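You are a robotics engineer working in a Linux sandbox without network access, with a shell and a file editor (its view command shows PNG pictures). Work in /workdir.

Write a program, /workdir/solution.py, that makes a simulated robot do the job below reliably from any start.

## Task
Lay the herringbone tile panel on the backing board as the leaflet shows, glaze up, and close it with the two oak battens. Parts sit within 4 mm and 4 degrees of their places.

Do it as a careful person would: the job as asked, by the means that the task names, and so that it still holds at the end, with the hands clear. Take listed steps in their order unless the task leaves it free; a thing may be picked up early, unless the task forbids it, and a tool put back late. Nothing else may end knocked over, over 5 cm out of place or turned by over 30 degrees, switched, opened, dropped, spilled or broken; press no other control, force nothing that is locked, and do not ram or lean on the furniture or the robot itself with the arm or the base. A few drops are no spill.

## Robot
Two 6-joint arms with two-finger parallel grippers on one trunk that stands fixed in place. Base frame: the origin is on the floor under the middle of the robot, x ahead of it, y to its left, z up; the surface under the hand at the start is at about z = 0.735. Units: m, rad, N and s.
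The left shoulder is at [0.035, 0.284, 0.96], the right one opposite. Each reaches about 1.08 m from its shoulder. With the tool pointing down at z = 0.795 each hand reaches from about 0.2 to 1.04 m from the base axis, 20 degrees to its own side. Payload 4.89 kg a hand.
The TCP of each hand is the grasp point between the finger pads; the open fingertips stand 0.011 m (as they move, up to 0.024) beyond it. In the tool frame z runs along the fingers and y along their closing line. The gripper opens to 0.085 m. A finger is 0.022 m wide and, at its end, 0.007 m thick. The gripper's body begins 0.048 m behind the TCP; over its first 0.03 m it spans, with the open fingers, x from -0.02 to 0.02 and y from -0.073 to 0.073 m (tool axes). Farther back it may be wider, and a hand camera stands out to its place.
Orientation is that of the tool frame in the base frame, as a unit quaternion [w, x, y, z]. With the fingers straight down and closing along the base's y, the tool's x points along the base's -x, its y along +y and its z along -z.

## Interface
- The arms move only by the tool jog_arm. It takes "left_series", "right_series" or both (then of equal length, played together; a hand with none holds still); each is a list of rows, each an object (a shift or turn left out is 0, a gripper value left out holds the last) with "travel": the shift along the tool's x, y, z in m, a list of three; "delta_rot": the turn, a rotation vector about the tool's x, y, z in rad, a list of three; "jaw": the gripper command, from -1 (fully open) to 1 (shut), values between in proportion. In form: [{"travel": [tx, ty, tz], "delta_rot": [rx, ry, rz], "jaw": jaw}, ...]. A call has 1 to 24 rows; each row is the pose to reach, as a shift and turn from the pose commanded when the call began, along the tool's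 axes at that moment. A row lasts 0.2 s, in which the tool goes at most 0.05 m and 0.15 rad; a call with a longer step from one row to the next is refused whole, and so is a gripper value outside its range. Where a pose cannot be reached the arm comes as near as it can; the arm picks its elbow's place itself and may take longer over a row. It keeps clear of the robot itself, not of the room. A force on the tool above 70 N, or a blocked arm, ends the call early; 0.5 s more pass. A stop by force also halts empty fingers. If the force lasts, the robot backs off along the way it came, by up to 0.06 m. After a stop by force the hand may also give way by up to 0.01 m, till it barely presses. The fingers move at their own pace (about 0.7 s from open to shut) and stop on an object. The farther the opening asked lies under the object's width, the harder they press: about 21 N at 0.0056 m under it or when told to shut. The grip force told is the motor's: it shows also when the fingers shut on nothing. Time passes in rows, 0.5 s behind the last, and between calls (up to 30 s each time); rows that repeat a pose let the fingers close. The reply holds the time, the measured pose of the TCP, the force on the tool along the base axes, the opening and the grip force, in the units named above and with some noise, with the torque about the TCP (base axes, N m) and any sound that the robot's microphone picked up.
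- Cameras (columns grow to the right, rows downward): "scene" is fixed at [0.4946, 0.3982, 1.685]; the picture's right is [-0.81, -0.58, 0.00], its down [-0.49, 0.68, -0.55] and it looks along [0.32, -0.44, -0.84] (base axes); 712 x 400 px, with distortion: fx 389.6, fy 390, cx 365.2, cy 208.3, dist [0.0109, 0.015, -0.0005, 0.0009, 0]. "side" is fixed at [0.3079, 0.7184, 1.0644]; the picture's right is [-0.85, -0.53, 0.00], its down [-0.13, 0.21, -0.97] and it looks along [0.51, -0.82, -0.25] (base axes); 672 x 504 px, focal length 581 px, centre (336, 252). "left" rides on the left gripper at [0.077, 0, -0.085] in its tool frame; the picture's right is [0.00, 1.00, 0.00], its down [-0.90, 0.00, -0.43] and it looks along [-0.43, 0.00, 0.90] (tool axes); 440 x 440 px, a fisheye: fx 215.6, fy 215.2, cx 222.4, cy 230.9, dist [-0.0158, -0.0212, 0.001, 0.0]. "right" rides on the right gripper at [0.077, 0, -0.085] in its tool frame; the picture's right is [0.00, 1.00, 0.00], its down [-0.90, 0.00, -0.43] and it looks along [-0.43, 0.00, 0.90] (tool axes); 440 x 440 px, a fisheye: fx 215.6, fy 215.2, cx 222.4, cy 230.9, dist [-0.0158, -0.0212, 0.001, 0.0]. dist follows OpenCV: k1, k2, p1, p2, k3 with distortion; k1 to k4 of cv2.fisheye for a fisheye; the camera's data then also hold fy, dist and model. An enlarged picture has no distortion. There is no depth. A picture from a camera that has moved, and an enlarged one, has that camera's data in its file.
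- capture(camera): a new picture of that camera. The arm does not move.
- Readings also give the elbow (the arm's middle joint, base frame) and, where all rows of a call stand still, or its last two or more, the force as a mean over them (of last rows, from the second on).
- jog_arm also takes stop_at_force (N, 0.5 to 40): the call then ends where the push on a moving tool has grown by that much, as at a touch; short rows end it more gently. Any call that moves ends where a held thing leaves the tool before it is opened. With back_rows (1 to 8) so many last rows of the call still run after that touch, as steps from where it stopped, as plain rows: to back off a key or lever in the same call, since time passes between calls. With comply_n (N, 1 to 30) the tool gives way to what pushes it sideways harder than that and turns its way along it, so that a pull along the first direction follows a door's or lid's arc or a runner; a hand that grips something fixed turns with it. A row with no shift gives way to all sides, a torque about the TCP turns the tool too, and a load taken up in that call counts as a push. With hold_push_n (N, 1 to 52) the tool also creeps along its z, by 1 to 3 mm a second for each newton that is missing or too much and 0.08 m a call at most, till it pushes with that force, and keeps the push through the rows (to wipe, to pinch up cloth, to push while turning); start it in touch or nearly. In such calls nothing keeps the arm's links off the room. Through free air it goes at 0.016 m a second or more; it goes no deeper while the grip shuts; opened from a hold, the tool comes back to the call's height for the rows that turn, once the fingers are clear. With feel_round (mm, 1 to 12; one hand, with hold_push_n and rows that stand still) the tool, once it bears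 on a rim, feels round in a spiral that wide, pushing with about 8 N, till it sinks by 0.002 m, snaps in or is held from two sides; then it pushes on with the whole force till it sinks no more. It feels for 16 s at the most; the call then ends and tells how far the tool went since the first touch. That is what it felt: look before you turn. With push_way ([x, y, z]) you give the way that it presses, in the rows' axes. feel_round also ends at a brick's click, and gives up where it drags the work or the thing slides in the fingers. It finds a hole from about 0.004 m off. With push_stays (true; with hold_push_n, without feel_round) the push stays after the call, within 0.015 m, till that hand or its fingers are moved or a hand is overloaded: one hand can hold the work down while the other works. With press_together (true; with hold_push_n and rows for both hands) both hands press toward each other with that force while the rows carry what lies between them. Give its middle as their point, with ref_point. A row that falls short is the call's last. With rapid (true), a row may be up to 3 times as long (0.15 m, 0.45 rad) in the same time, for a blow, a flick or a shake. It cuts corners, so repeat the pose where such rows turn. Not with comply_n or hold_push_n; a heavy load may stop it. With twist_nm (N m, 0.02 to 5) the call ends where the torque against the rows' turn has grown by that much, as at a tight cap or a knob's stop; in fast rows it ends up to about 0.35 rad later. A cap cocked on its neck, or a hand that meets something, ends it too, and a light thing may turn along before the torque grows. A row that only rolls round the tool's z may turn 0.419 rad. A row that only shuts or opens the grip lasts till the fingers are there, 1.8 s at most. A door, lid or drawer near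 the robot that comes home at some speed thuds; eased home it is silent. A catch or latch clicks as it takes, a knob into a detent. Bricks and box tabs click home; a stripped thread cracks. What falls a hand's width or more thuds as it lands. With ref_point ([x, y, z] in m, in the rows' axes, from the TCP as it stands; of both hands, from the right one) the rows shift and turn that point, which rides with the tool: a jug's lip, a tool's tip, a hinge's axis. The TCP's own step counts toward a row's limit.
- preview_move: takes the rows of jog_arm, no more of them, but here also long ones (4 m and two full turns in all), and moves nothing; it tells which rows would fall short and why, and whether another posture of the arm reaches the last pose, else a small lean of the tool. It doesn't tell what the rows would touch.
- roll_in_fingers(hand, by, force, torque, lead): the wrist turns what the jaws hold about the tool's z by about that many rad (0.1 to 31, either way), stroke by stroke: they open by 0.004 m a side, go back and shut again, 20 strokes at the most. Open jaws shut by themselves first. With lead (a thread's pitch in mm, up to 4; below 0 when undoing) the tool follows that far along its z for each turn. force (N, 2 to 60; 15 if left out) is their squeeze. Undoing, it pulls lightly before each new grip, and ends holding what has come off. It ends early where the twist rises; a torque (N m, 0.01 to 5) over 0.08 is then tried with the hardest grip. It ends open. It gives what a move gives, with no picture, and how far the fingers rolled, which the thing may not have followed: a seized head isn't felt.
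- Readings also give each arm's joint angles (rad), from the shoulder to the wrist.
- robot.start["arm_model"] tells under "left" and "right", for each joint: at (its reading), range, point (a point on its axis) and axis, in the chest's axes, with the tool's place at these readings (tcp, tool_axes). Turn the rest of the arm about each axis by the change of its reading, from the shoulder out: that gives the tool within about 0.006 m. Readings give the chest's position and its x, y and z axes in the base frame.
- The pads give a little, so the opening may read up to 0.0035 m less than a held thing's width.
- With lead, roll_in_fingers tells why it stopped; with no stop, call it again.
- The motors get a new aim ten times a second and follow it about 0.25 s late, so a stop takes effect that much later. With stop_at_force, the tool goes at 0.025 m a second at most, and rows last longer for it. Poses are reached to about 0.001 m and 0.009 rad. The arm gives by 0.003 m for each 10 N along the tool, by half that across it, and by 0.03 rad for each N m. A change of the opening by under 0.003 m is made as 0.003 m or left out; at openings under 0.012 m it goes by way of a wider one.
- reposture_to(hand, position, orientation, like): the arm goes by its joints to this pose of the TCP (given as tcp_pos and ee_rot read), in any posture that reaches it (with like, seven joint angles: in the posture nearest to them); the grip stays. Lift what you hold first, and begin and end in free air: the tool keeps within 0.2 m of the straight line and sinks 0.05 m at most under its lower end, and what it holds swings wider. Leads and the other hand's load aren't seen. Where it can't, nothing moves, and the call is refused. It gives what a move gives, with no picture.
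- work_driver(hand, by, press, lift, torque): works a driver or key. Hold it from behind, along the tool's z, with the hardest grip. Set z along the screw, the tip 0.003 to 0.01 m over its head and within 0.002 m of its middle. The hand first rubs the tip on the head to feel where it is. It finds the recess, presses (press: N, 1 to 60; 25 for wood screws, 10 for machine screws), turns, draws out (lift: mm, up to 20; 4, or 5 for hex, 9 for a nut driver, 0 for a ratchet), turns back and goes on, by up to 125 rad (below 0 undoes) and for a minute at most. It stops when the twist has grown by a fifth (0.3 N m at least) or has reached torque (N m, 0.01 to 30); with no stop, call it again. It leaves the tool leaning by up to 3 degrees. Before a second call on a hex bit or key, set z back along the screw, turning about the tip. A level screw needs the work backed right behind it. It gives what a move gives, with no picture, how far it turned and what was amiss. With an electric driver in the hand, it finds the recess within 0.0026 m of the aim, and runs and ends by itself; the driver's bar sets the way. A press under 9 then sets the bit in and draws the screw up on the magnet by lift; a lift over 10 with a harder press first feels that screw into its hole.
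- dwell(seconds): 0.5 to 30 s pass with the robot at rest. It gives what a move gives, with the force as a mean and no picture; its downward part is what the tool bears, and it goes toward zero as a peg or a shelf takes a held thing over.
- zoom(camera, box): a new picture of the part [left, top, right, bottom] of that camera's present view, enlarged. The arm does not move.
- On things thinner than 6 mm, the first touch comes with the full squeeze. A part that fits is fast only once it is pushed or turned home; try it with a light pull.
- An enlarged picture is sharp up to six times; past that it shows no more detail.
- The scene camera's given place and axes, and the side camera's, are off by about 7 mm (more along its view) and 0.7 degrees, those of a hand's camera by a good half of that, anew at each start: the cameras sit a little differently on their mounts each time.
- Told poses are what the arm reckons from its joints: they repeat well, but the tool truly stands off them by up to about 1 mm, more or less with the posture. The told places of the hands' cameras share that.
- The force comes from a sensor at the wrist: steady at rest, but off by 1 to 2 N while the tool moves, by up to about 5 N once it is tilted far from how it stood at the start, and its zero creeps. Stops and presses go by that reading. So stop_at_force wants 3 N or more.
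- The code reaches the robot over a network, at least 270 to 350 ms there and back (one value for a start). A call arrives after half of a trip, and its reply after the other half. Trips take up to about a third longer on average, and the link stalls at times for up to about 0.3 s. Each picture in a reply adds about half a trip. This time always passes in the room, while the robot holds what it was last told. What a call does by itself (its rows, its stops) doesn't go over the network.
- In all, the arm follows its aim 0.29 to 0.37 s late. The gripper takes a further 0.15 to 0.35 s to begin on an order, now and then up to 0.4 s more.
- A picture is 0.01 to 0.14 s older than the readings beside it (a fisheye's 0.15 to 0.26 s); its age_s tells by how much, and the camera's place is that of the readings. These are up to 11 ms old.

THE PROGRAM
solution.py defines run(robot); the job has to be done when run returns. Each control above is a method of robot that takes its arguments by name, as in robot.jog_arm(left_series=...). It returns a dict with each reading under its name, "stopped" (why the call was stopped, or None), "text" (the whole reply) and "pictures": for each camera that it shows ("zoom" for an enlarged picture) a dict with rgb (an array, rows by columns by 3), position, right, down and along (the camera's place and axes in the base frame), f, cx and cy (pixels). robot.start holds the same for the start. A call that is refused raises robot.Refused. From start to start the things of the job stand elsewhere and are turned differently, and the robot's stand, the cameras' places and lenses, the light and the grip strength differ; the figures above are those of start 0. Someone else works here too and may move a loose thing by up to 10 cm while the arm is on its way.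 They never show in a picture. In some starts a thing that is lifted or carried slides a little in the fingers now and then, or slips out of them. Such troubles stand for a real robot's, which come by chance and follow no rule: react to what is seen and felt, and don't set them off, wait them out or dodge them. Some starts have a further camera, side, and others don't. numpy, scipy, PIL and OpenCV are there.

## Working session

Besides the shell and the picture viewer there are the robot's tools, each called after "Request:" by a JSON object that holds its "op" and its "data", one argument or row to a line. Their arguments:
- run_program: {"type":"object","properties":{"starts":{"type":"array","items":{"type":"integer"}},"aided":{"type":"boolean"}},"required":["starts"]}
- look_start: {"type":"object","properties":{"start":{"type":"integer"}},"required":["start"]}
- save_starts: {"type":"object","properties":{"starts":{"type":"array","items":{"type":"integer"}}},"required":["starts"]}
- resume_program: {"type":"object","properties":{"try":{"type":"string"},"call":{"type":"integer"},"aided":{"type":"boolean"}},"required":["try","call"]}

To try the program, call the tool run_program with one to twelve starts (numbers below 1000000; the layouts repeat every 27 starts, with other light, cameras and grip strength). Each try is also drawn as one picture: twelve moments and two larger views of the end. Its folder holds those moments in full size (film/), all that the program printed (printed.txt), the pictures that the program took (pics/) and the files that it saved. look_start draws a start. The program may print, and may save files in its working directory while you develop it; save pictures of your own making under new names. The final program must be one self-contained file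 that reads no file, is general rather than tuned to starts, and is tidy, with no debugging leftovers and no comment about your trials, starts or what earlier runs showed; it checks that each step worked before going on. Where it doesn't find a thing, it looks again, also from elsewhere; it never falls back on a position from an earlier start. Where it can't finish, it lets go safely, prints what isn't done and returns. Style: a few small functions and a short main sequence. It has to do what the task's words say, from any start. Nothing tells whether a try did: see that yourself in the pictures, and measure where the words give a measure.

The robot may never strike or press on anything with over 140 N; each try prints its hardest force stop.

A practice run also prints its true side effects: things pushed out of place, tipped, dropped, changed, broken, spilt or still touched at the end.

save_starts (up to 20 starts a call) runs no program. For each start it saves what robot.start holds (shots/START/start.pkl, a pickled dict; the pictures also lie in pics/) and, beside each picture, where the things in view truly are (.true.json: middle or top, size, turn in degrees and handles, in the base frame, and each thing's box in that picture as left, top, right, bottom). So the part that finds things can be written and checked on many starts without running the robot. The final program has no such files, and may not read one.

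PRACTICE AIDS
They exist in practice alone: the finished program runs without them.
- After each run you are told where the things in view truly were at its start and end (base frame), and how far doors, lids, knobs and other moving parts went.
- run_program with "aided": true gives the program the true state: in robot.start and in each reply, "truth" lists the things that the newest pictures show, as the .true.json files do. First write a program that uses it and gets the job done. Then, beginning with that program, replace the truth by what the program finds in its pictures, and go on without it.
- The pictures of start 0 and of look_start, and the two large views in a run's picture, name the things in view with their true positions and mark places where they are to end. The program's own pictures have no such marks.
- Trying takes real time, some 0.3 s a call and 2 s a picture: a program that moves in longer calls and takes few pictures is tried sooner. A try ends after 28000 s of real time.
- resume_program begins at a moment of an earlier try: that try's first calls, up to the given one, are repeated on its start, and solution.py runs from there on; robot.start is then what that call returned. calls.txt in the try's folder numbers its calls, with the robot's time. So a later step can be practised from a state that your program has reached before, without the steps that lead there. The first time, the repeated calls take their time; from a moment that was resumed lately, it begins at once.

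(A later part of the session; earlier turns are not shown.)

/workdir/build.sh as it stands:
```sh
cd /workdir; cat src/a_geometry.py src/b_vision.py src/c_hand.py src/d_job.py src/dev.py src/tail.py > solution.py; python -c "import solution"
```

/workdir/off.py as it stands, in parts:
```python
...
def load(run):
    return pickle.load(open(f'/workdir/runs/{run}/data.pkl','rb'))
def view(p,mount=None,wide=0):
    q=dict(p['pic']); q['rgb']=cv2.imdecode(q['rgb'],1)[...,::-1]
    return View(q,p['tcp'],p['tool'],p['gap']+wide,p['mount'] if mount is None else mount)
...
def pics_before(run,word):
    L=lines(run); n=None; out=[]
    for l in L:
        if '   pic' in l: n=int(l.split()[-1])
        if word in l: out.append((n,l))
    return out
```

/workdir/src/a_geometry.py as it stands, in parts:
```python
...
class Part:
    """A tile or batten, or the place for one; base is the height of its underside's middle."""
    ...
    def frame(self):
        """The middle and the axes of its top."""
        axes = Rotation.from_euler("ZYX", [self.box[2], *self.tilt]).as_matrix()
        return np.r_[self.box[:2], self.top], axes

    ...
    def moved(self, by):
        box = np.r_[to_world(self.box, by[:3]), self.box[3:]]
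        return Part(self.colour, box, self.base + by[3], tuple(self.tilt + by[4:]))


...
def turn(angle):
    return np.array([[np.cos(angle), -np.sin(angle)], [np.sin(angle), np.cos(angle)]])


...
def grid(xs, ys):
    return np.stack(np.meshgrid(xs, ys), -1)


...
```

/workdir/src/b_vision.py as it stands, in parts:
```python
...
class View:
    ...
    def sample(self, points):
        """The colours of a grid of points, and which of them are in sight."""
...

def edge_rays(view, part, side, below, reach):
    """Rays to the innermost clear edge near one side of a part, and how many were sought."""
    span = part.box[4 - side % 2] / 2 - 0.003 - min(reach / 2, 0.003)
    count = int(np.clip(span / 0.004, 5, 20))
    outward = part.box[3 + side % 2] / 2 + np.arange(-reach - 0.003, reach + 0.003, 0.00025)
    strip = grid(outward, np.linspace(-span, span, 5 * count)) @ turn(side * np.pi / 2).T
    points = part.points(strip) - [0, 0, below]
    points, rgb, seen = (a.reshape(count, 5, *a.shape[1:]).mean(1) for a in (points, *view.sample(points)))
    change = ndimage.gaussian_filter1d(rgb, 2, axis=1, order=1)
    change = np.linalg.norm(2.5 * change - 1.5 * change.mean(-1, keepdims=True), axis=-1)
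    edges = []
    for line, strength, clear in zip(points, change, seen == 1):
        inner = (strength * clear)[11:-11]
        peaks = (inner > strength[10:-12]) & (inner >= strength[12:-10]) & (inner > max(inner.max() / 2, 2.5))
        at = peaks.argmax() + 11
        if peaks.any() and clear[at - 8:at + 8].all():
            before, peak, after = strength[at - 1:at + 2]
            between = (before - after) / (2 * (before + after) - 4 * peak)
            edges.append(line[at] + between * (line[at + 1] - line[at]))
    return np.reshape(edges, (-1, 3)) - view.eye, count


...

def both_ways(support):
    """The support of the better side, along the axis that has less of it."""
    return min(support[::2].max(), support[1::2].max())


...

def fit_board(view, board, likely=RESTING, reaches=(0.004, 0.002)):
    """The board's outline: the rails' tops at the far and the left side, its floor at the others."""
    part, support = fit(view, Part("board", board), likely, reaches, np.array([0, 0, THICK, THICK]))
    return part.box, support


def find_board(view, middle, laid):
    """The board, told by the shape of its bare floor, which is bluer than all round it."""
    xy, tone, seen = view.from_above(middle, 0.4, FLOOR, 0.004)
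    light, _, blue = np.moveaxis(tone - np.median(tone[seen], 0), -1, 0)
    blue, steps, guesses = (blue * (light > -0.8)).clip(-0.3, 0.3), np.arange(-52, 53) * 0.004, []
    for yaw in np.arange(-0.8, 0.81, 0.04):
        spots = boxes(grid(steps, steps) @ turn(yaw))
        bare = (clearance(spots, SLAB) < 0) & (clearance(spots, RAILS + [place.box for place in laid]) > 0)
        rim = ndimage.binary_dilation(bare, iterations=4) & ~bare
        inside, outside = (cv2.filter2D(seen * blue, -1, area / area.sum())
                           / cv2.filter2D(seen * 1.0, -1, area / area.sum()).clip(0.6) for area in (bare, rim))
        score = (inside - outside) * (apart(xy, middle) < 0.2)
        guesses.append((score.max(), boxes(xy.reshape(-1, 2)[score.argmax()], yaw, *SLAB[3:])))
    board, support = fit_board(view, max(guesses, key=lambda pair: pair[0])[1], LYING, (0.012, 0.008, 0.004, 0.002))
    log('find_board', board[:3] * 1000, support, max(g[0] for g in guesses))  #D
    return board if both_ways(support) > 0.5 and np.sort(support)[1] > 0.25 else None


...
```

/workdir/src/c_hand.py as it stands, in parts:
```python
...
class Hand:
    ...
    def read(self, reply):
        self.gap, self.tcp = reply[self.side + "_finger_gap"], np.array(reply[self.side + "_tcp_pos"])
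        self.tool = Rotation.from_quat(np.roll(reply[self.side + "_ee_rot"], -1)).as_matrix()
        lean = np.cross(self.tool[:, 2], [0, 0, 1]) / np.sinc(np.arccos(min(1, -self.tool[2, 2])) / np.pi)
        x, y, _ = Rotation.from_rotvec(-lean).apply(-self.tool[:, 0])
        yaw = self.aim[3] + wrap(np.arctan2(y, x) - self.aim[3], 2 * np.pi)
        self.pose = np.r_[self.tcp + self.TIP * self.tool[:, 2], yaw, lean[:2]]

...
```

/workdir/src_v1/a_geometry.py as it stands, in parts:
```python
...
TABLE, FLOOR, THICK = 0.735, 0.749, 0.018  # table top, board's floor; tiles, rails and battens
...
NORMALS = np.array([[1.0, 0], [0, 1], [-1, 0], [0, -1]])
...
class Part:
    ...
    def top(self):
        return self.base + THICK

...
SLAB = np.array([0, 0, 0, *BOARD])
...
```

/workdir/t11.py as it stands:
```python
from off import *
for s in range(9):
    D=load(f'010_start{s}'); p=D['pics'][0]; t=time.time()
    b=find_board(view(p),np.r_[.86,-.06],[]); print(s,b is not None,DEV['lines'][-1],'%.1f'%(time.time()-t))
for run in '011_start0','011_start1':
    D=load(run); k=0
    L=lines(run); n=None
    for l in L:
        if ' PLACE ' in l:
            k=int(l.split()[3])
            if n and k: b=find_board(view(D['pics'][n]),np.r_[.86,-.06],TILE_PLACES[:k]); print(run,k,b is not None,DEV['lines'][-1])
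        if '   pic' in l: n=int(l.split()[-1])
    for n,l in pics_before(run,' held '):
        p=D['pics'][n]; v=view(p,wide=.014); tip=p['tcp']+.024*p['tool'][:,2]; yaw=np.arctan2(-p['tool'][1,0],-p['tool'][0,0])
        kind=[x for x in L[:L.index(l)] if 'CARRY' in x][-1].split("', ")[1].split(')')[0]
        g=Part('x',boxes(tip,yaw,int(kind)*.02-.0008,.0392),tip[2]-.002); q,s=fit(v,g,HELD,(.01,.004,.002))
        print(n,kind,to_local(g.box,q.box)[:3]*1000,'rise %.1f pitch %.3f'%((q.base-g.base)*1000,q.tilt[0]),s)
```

View /workdir/v/a.png

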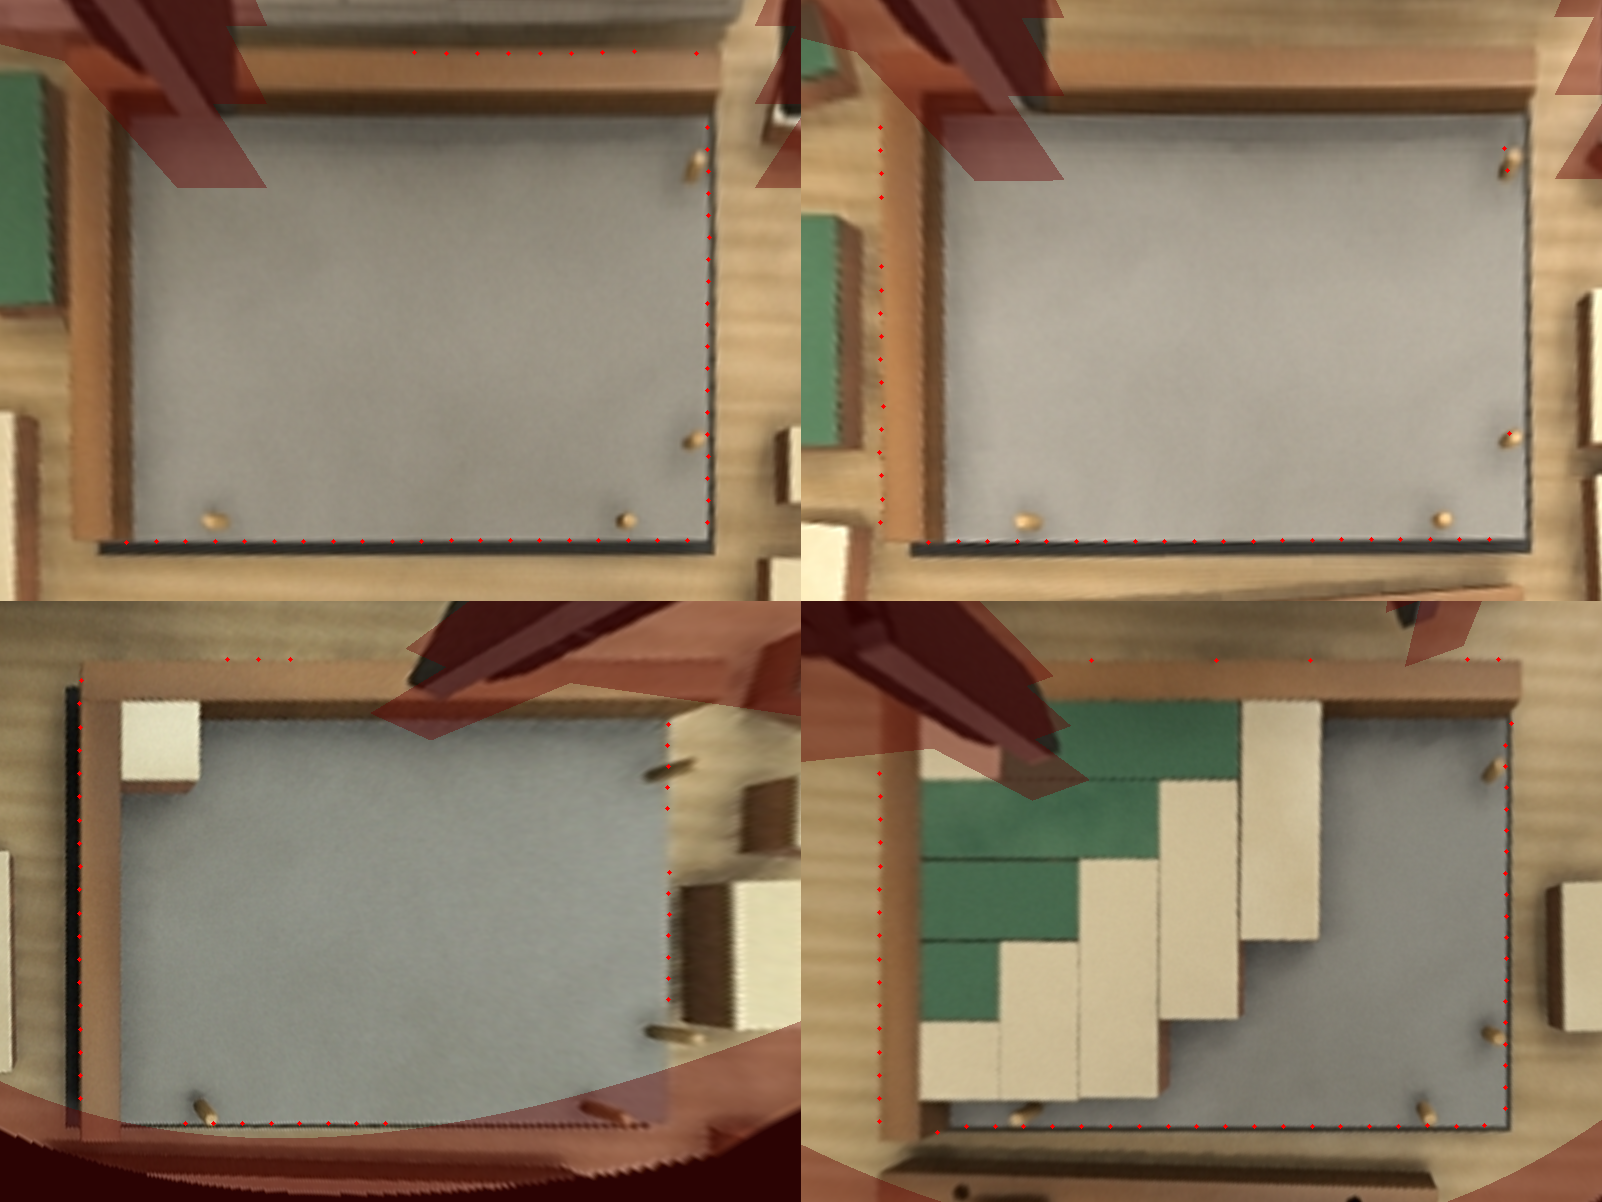

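```bash
cd /workdir; python - <<'EOF'
import re
s=open('src/b_vision.py').read()
a=s.index('def edge_rays'); b=s.index('def both_ways')
s=s[:a]+'''def outline(part):
    """A part's edges, each as the side it faces, its distance from the middle, its depth below the top."""
    return [(side, part.box[3 + side % 2] / 2, 0) for side in range(4)]


def edge_rays(view, part, edge, reach):
    """Rays to the first clear change of colour near an edge, and how many were sought."""
    side, distance, below = edge
    span = part.box[4 - side % 2] / 2 - 0.003 - min(reach / 2, 0.003)
    count = int(np.clip(span / 0.004, 5, 20))
    outward = distance + np.arange(-reach - 0.003, reach + 0.003, 0.00025)
    strip = grid(outward, np.linspace(-span, span, 5 * count)) @ turn(side * np.pi / 2).T
    points = part.points(strip) - [0, 0, below]
    points, rgb, seen = (a.reshape(count, 5, *a.shape[1:]).mean(1) for a in (points, *view.sample(points)))
    change = ndimage.gaussian_filter1d(rgb, 2, axis=1, order=1)
    change = np.linalg.norm(2.5 * change - 1.5 * change.mean(-1, keepdims=True), axis=-1)
    found = []
    for line, strength, clear in zip(points, change, seen == 1):
        inner = (strength * clear)[11:-11]
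        peaks = (inner > strength[10:-12]) & (inner >= strength[12:-10]) & (inner > max(inner.max() / 2, 2.5))
        at = peaks.argmax() + 11
        if peaks.any() and clear[at - 8:at + 8].all():
            before, peak, after = strength[at - 1:at + 2]
            between = (before - after) / (2 * (before + after) - 4 * peak)
            found.append(line[at] + between * (line[at + 1] - line[at]))
    return np.reshape(found, (-1, 3)) - view.eye, count


def fit(view, part, likely, reaches, edges=None):
    """A part moved to where a picture shows its edges, and the share of each edge that it shows."""
    def misfit(change):
        middle, axes = part.moved(change * likely).frame()
        eye, ways = (view.eye - middle) @ axes, rays @ axes
        xy = eye[:2] - ways[:, :2] * ((eye[2] + below) / ways[:, 2])[:, None]
        return (xy * NORMALS[sides.astype(int)]).sum(1) - distances

    edges, change = edges or outline(part), np.zeros(6)
    for reach in reaches:
        found, counts = zip(*(edge_rays(view, part.moved(change * likely), edge, reach) for edge in edges))
        rays, which = np.concatenate(found), np.repeat(range(len(edges)), [len(rays) for rays in found])
        sides, distances, below = np.array(edges)[which].T
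        weights = rays[:, 2] ** 2 / (rays ** 2).sum(1) / max(0.0004, reach / 8)
        change = least_squares(lambda change: np.r_[weights * misfit(change), 0.3 * change],
                               change, bounds=(-4, 4), loss="cauchy", ftol=1e-4).x
    support = np.bincount(which[abs(misfit(change)) < 0.0013], minlength=len(edges)) / counts
    return part.moved(change * likely), support


'''+s[b:]
a=s.index('def fit_board'); b=s.index('def find_board')
s=s[:a]+'''def fit_board(view, board, likely=RESTING, reaches=(0.004, 0.002)):
    """The board, by the inner edges of its rails and the free edges of its floor."""
    edges = [(2, -CORNER[0], 0), (3, -CORNER[1], 0), (2, SLAB[3] / 2, THICK), (3, SLAB[4] / 2, THICK)]
    part, support = fit(view, Part("board", board), likely, reaches, edges)
    return part.box, support


'''+s[b:]
s=s.replace('''    board, support = fit_board(view, max(guesses, key=lambda pair: pair[0])[1], LYING, (0.012, 0.008, 0.004, 0.002))
''','''    board = max(guesses, key=lambda pair: pair[0])[1]
    board, support = fit_board(view, board, LYING + [0, 0, 0, 0.002, 0, 0], (0.009, 0.005, 0.003))
''')
open('src/b_vision.py','w').write(s)
t=open('t11.py').read().replace("fit(v,g,HELD,(.01,.004,.002))","fit(v,g,HELD,(.01,.004,.002),outline(g)[1:])")
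t+='''
for run,y in ('011_start0',-.095),('011_start1',.055):
    D=load(run); b=np.r_[.85,y,0,.24,.32]
    for word in ' held ',' OFF ':
        R=[]
        for n,l in pics_before(run,word):
            bb,s=fit_board(view(D['pics'][n],wide=.014*(word==' held ')),b); R.append(np.r_[(bb-b)[:3]*1000,s,both_ways(s)])
        R=np.array(R); R=R[R[:,-1]>0]; print(run,word,len(R),'mean',R.mean(0),'sd',R.std(0),'min',R.min(0),'max',R.max(0),sep='\\n   ')
'''
open('t11.py','w').write(t)
EOF
python t11.py | cut -c1-100 | sed 's/0.0 c0 find_board//'
```

```text
0 True     [848.3 -89.4  -1.8] [0.8 0.8 1.  0.8] 0.20551584642759108 0.7
1 True     [844.7  50.7   0.1] [0.7 0.9 1.  1. ] 0.1846483658182818 0.5
2 True     [853.2 -43.4   4. ] [0.6 0.8 1.  0.9] 0.18464468503848208 0.6
3 True     [852.6 -96.1   1.9] [0.  0.8 1.  0.8] 0.20671993786011877 0.5
4 True     [844.4 -46.   -1.8] [0.8 0.8 1.  0.8] 0.18812004294728735 0.6
5 True     [848.2 -42.9  -0.9] [0.6 0.9 1.  0.9] 0.20390843108362783 0.6
6 True     [850.2 -47.7   5.7] [0.7 0.8 1.  0.9] 0.17205523943902132 0.6
7 True     [852.7  59.5   0.6] [0.7 0.9 1.  1. ] 0.17584922459160218 0.7
8 True     [ 850.9 -142.3   -3.2] [0.7 0.9 1.  0.8] 0.18114563967060754 0.6
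011_start0 1 True     [850.  -94.6  -0.7] [0.6 0.9 0.4 0.2] 0.20304245073305704
011_start0 2 False     [851.5 -81.6   4.5] [0.9 0.  0.4 0.1] 0.1984235378798229
011_start0 3 True     [851.2 -94.2   1.4] [0.9 0.9 0.6 0.5] 0.19872102549488443
011_start0 4 True     [850.1 -95.    2.1] [0.7 0.9 0.9 0.5] 0.1633392509828296
011_start0 5 True     [851.  -94.    0.9] [0.7 0.9 0.8 0.4] 0.18415407128929093
011_start0 6 True     [850.8 -93.9   2.9] [0.6 0.9 0.8 0.6] 0.18105367873856412
011_start0 7 True     [850.8 -94.2   1.7] [0.6 0.9 1.  0.9] 0.1799711854409624
011_start0 8 True     [851.1 -94.2   1.3] [0.7 0.9 1.  0.9] 0.1721724117942338
011_start0 9 True     [851.3 -93.5   1.5] [0.8 0.6 0.9 0.7] 0.165808961746493
011_start0 10 True     [851.4 -94.1   0.4] [0.8 0.8 0.9 0.9] 0.1570115272302603
011_start0 11 True     [851.3 -94.2  -0.1] [0.7 0.8 0.9 0.9] 0.14986195485922876
011_start0 12 True     [851.3 -94.3  -1. ] [0.9 0.7 0.3 0.9] 0.14561923552516887
30 2 [0.2 1.  1.5] rise -1.2 pitch 0.007 [1. 1. 1.]
35 6 [-1.1 -0.7 -3.7] rise -0.9 pitch 0.019 [0.8 1.  0.8]
40 6 [-1.6  1.6 -4.8] rise 0.2 pitch 0.019 [0.8 1.  0.8]
45 4 [-0.2 -0.   1.2] rise -1.2 pitch -0.007 [1. 1. 1.]
51 2 [-1.1  0.2  1.5] rise -1.5 pitch 0.059 [1. 1. 1.]
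52 2 [-1.2  0.2  1.4] rise -1.4 pitch 0.059 [1. 1. 1.]
53 2 [-1.8 -0.1  1.9] rise -1.2 pitch 0.064 [1. 1. 1.]
57 2 [ 1.1  1.6 -1.4] rise -1.6 pitch 0.058 [1. 1. 1.]
61 2 [1.5 0.5 2.7] rise -3.4 pitch 0.059 [1. 1. 1.]
62 2 [1.  1.3 3. ] rise -3.2 pitch 0.054 [1. 1. 1.]
69 4 [2.1 1.6 0.3] rise -0.3 pitch 0.019 [1. 1. 1.]
73 6 [ 0.3  1.4 -1.9] rise -0.8 pitch 0.018 [0.8 1.  0.8]
79 6 [-0.9  1.  -2.3] rise -0.6 pitch 0.011 [0.8 1.  0.8]
85 6 [-0.9  0.1  1. ] rise -1.6 pitch 0.019 [0.9 1.  0.9]
87 6 [-0.4  1.2 -4.3] rise -0.2 pitch 0.015 [0.8 1.  0.8]
92 4 [-3.4  1.6 -5.5] rise -2.3 pitch 0.017 [1. 1. 1.]
98 2 [-3.   1.3 -1.1] rise 0.1 pitch 0.053 [1. 1. 1.]
011_start1 1 True     [851.1  54.8  -1.6] [0.9 0.9 0.5 0.2] 0.21156879537413537
011_start1 2 True     [851.5  54.8   0.2] [0.8 0.8 0.6 0.7] 0.19907216840726577
011_start1 3 True     [851.1  55.   -1.2] [0.6 0.9 0.9 0.5] 0.18570967559164184
011_start1 4 True     [850.5  54.5   1.2] [0.6 0.9 0.9 0.2] 0.16529209390899607
011_start1 5 True     [850.1  55.1  -0.9] [0.6 0.9 1.  0.1] 0.13742496400042178
30 2 [-0.9 -0.4  0.4] rise -1.2 pitch 0.045 [1. 1. 1.]
37 6 [-1.1  1.1  6.3] rise -1.2 pitch 0.002 [0.8 1.  0.8]
45 6 [-1.3 -0.7  0.1] rise 0.4 pitch 0.020 [0.8 1.  0.8]
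50 4 [-0.5  0.8 -3. ] rise 1.0 pitch 0.015 [1. 1. 1.]
54 2 [-0.5  0.2  0.1] rise -1.2 pitch 0.015 [1. 1. 1.]
55 2 [-0.5 -0.3 -0.1] rise -1.5 pitch 0.025 [1. 1. 1.]
56 2 [-0.2 -0.1 -0.1] rise -1.2 pitch 0.028 [1. 1. 1.]
61 2 [-0.9  1.2  0.7] rise -2.0 pitch 0.090 [0.6 1.  0.4]
63 2 [ 3.5  0.1 -0.6] rise -0.6 pitch -0.024 [1. 1. 1.]
69 2 [-1.4  0.1 -1.2] rise -1.6 pitch 0.062 [1. 1. 1.]
71 2 [-1.7 -0.3  5.3] rise -1.3 pitch 0.054 [1. 1. 1.]
72 2 [-1.9 -0.4  4.5] rise -1.2 pitch 0.054 [1. 1. 1.]
73 2 [-2.2 -0.3  4.9] rise -1.2 pitch 0.058 [1. 1. 1.]
78 2 [ 0.5 -0.8  1.5] rise -0.6 pitch -0.002 [1. 1. 1.]
80 2 [-1.6 -0.1  3.1] rise -0.2 pitch 0.051 [1. 1. 1.]
81 2 [-1.3 -0.2  2.4] rise 0.4 pitch 0.051 [1. 1. 1.]
82 2 [-1.7 -0.1  1.6] rise 0.4 pitch 0.054 [1. 1. 1.]
88 2 [-3.8 -0.1 -1.9] rise -0.5 pitch 0.075 [1. 1. 1.]
89 2 [-4.2 -0.2 -0.8] rise -0.9 pitch 0.074 [1. 1. 1.]
90 2 [-4.3 -0.1 -0.7] rise -0.7 pitch 0.067 [1. 1. 1.]
011_start0
    held 
   16
   mean
   [0.8 1.  0.5 0.1 0.3 0.6 0.2 0.3]
   sd
   [0.9 0.7 1.8 0.2 0.3 0.3 0.3 0.1]
   min
   [-0.6  0.  -4.9  0.   0.   0.   0.   0.1]
   max
   [2.1 2.4 2.5 0.5 0.9 1.  0.8 0.7]
011_start0
    OFF 
   37
   mean
   [0.8 0.8 0.5 0.5 0.8 0.8 0.6 0.9]
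   sd
   [0.6 0.3 1.1 0.2 0.2 0.2 0.4 0.1]
   min
   [-0.6  0.  -1.5  0.1  0.3  0.3  0.   0.6]
   max
   [1.7 1.4 4.3 0.9 0.9 1.  0.9 0.9]
011_start1
    held 
   20
   mean
   [ 0.3  0.1 -0.6  0.1  0.3  0.7  0.1  0.2]
   sd
   [0.7 0.5 1.5 0.2 0.2 0.3 0.2 0.1]
   min
   [-1.4 -0.9 -3.9  0.   0.   0.   0.   0.1]
   max
   [1.7 1.6 1.4 0.5 0.9 0.9 1.  0.5]
011_start1
    OFF 
   16
   mean
   [ 0.8 -0.2 -0.7  0.6  0.9  0.8  0.4  0.9]
   sd
   [0.4 0.2 1.3 0.2 0.1 0.2 0.2 0.1]
   min
   [ 0.2 -0.7 -2.8  0.1  0.8  0.5  0.1  0.8]
   max
   [1.5 0.1 1.9 1.  0.9 1.  0.8 0.9]
```

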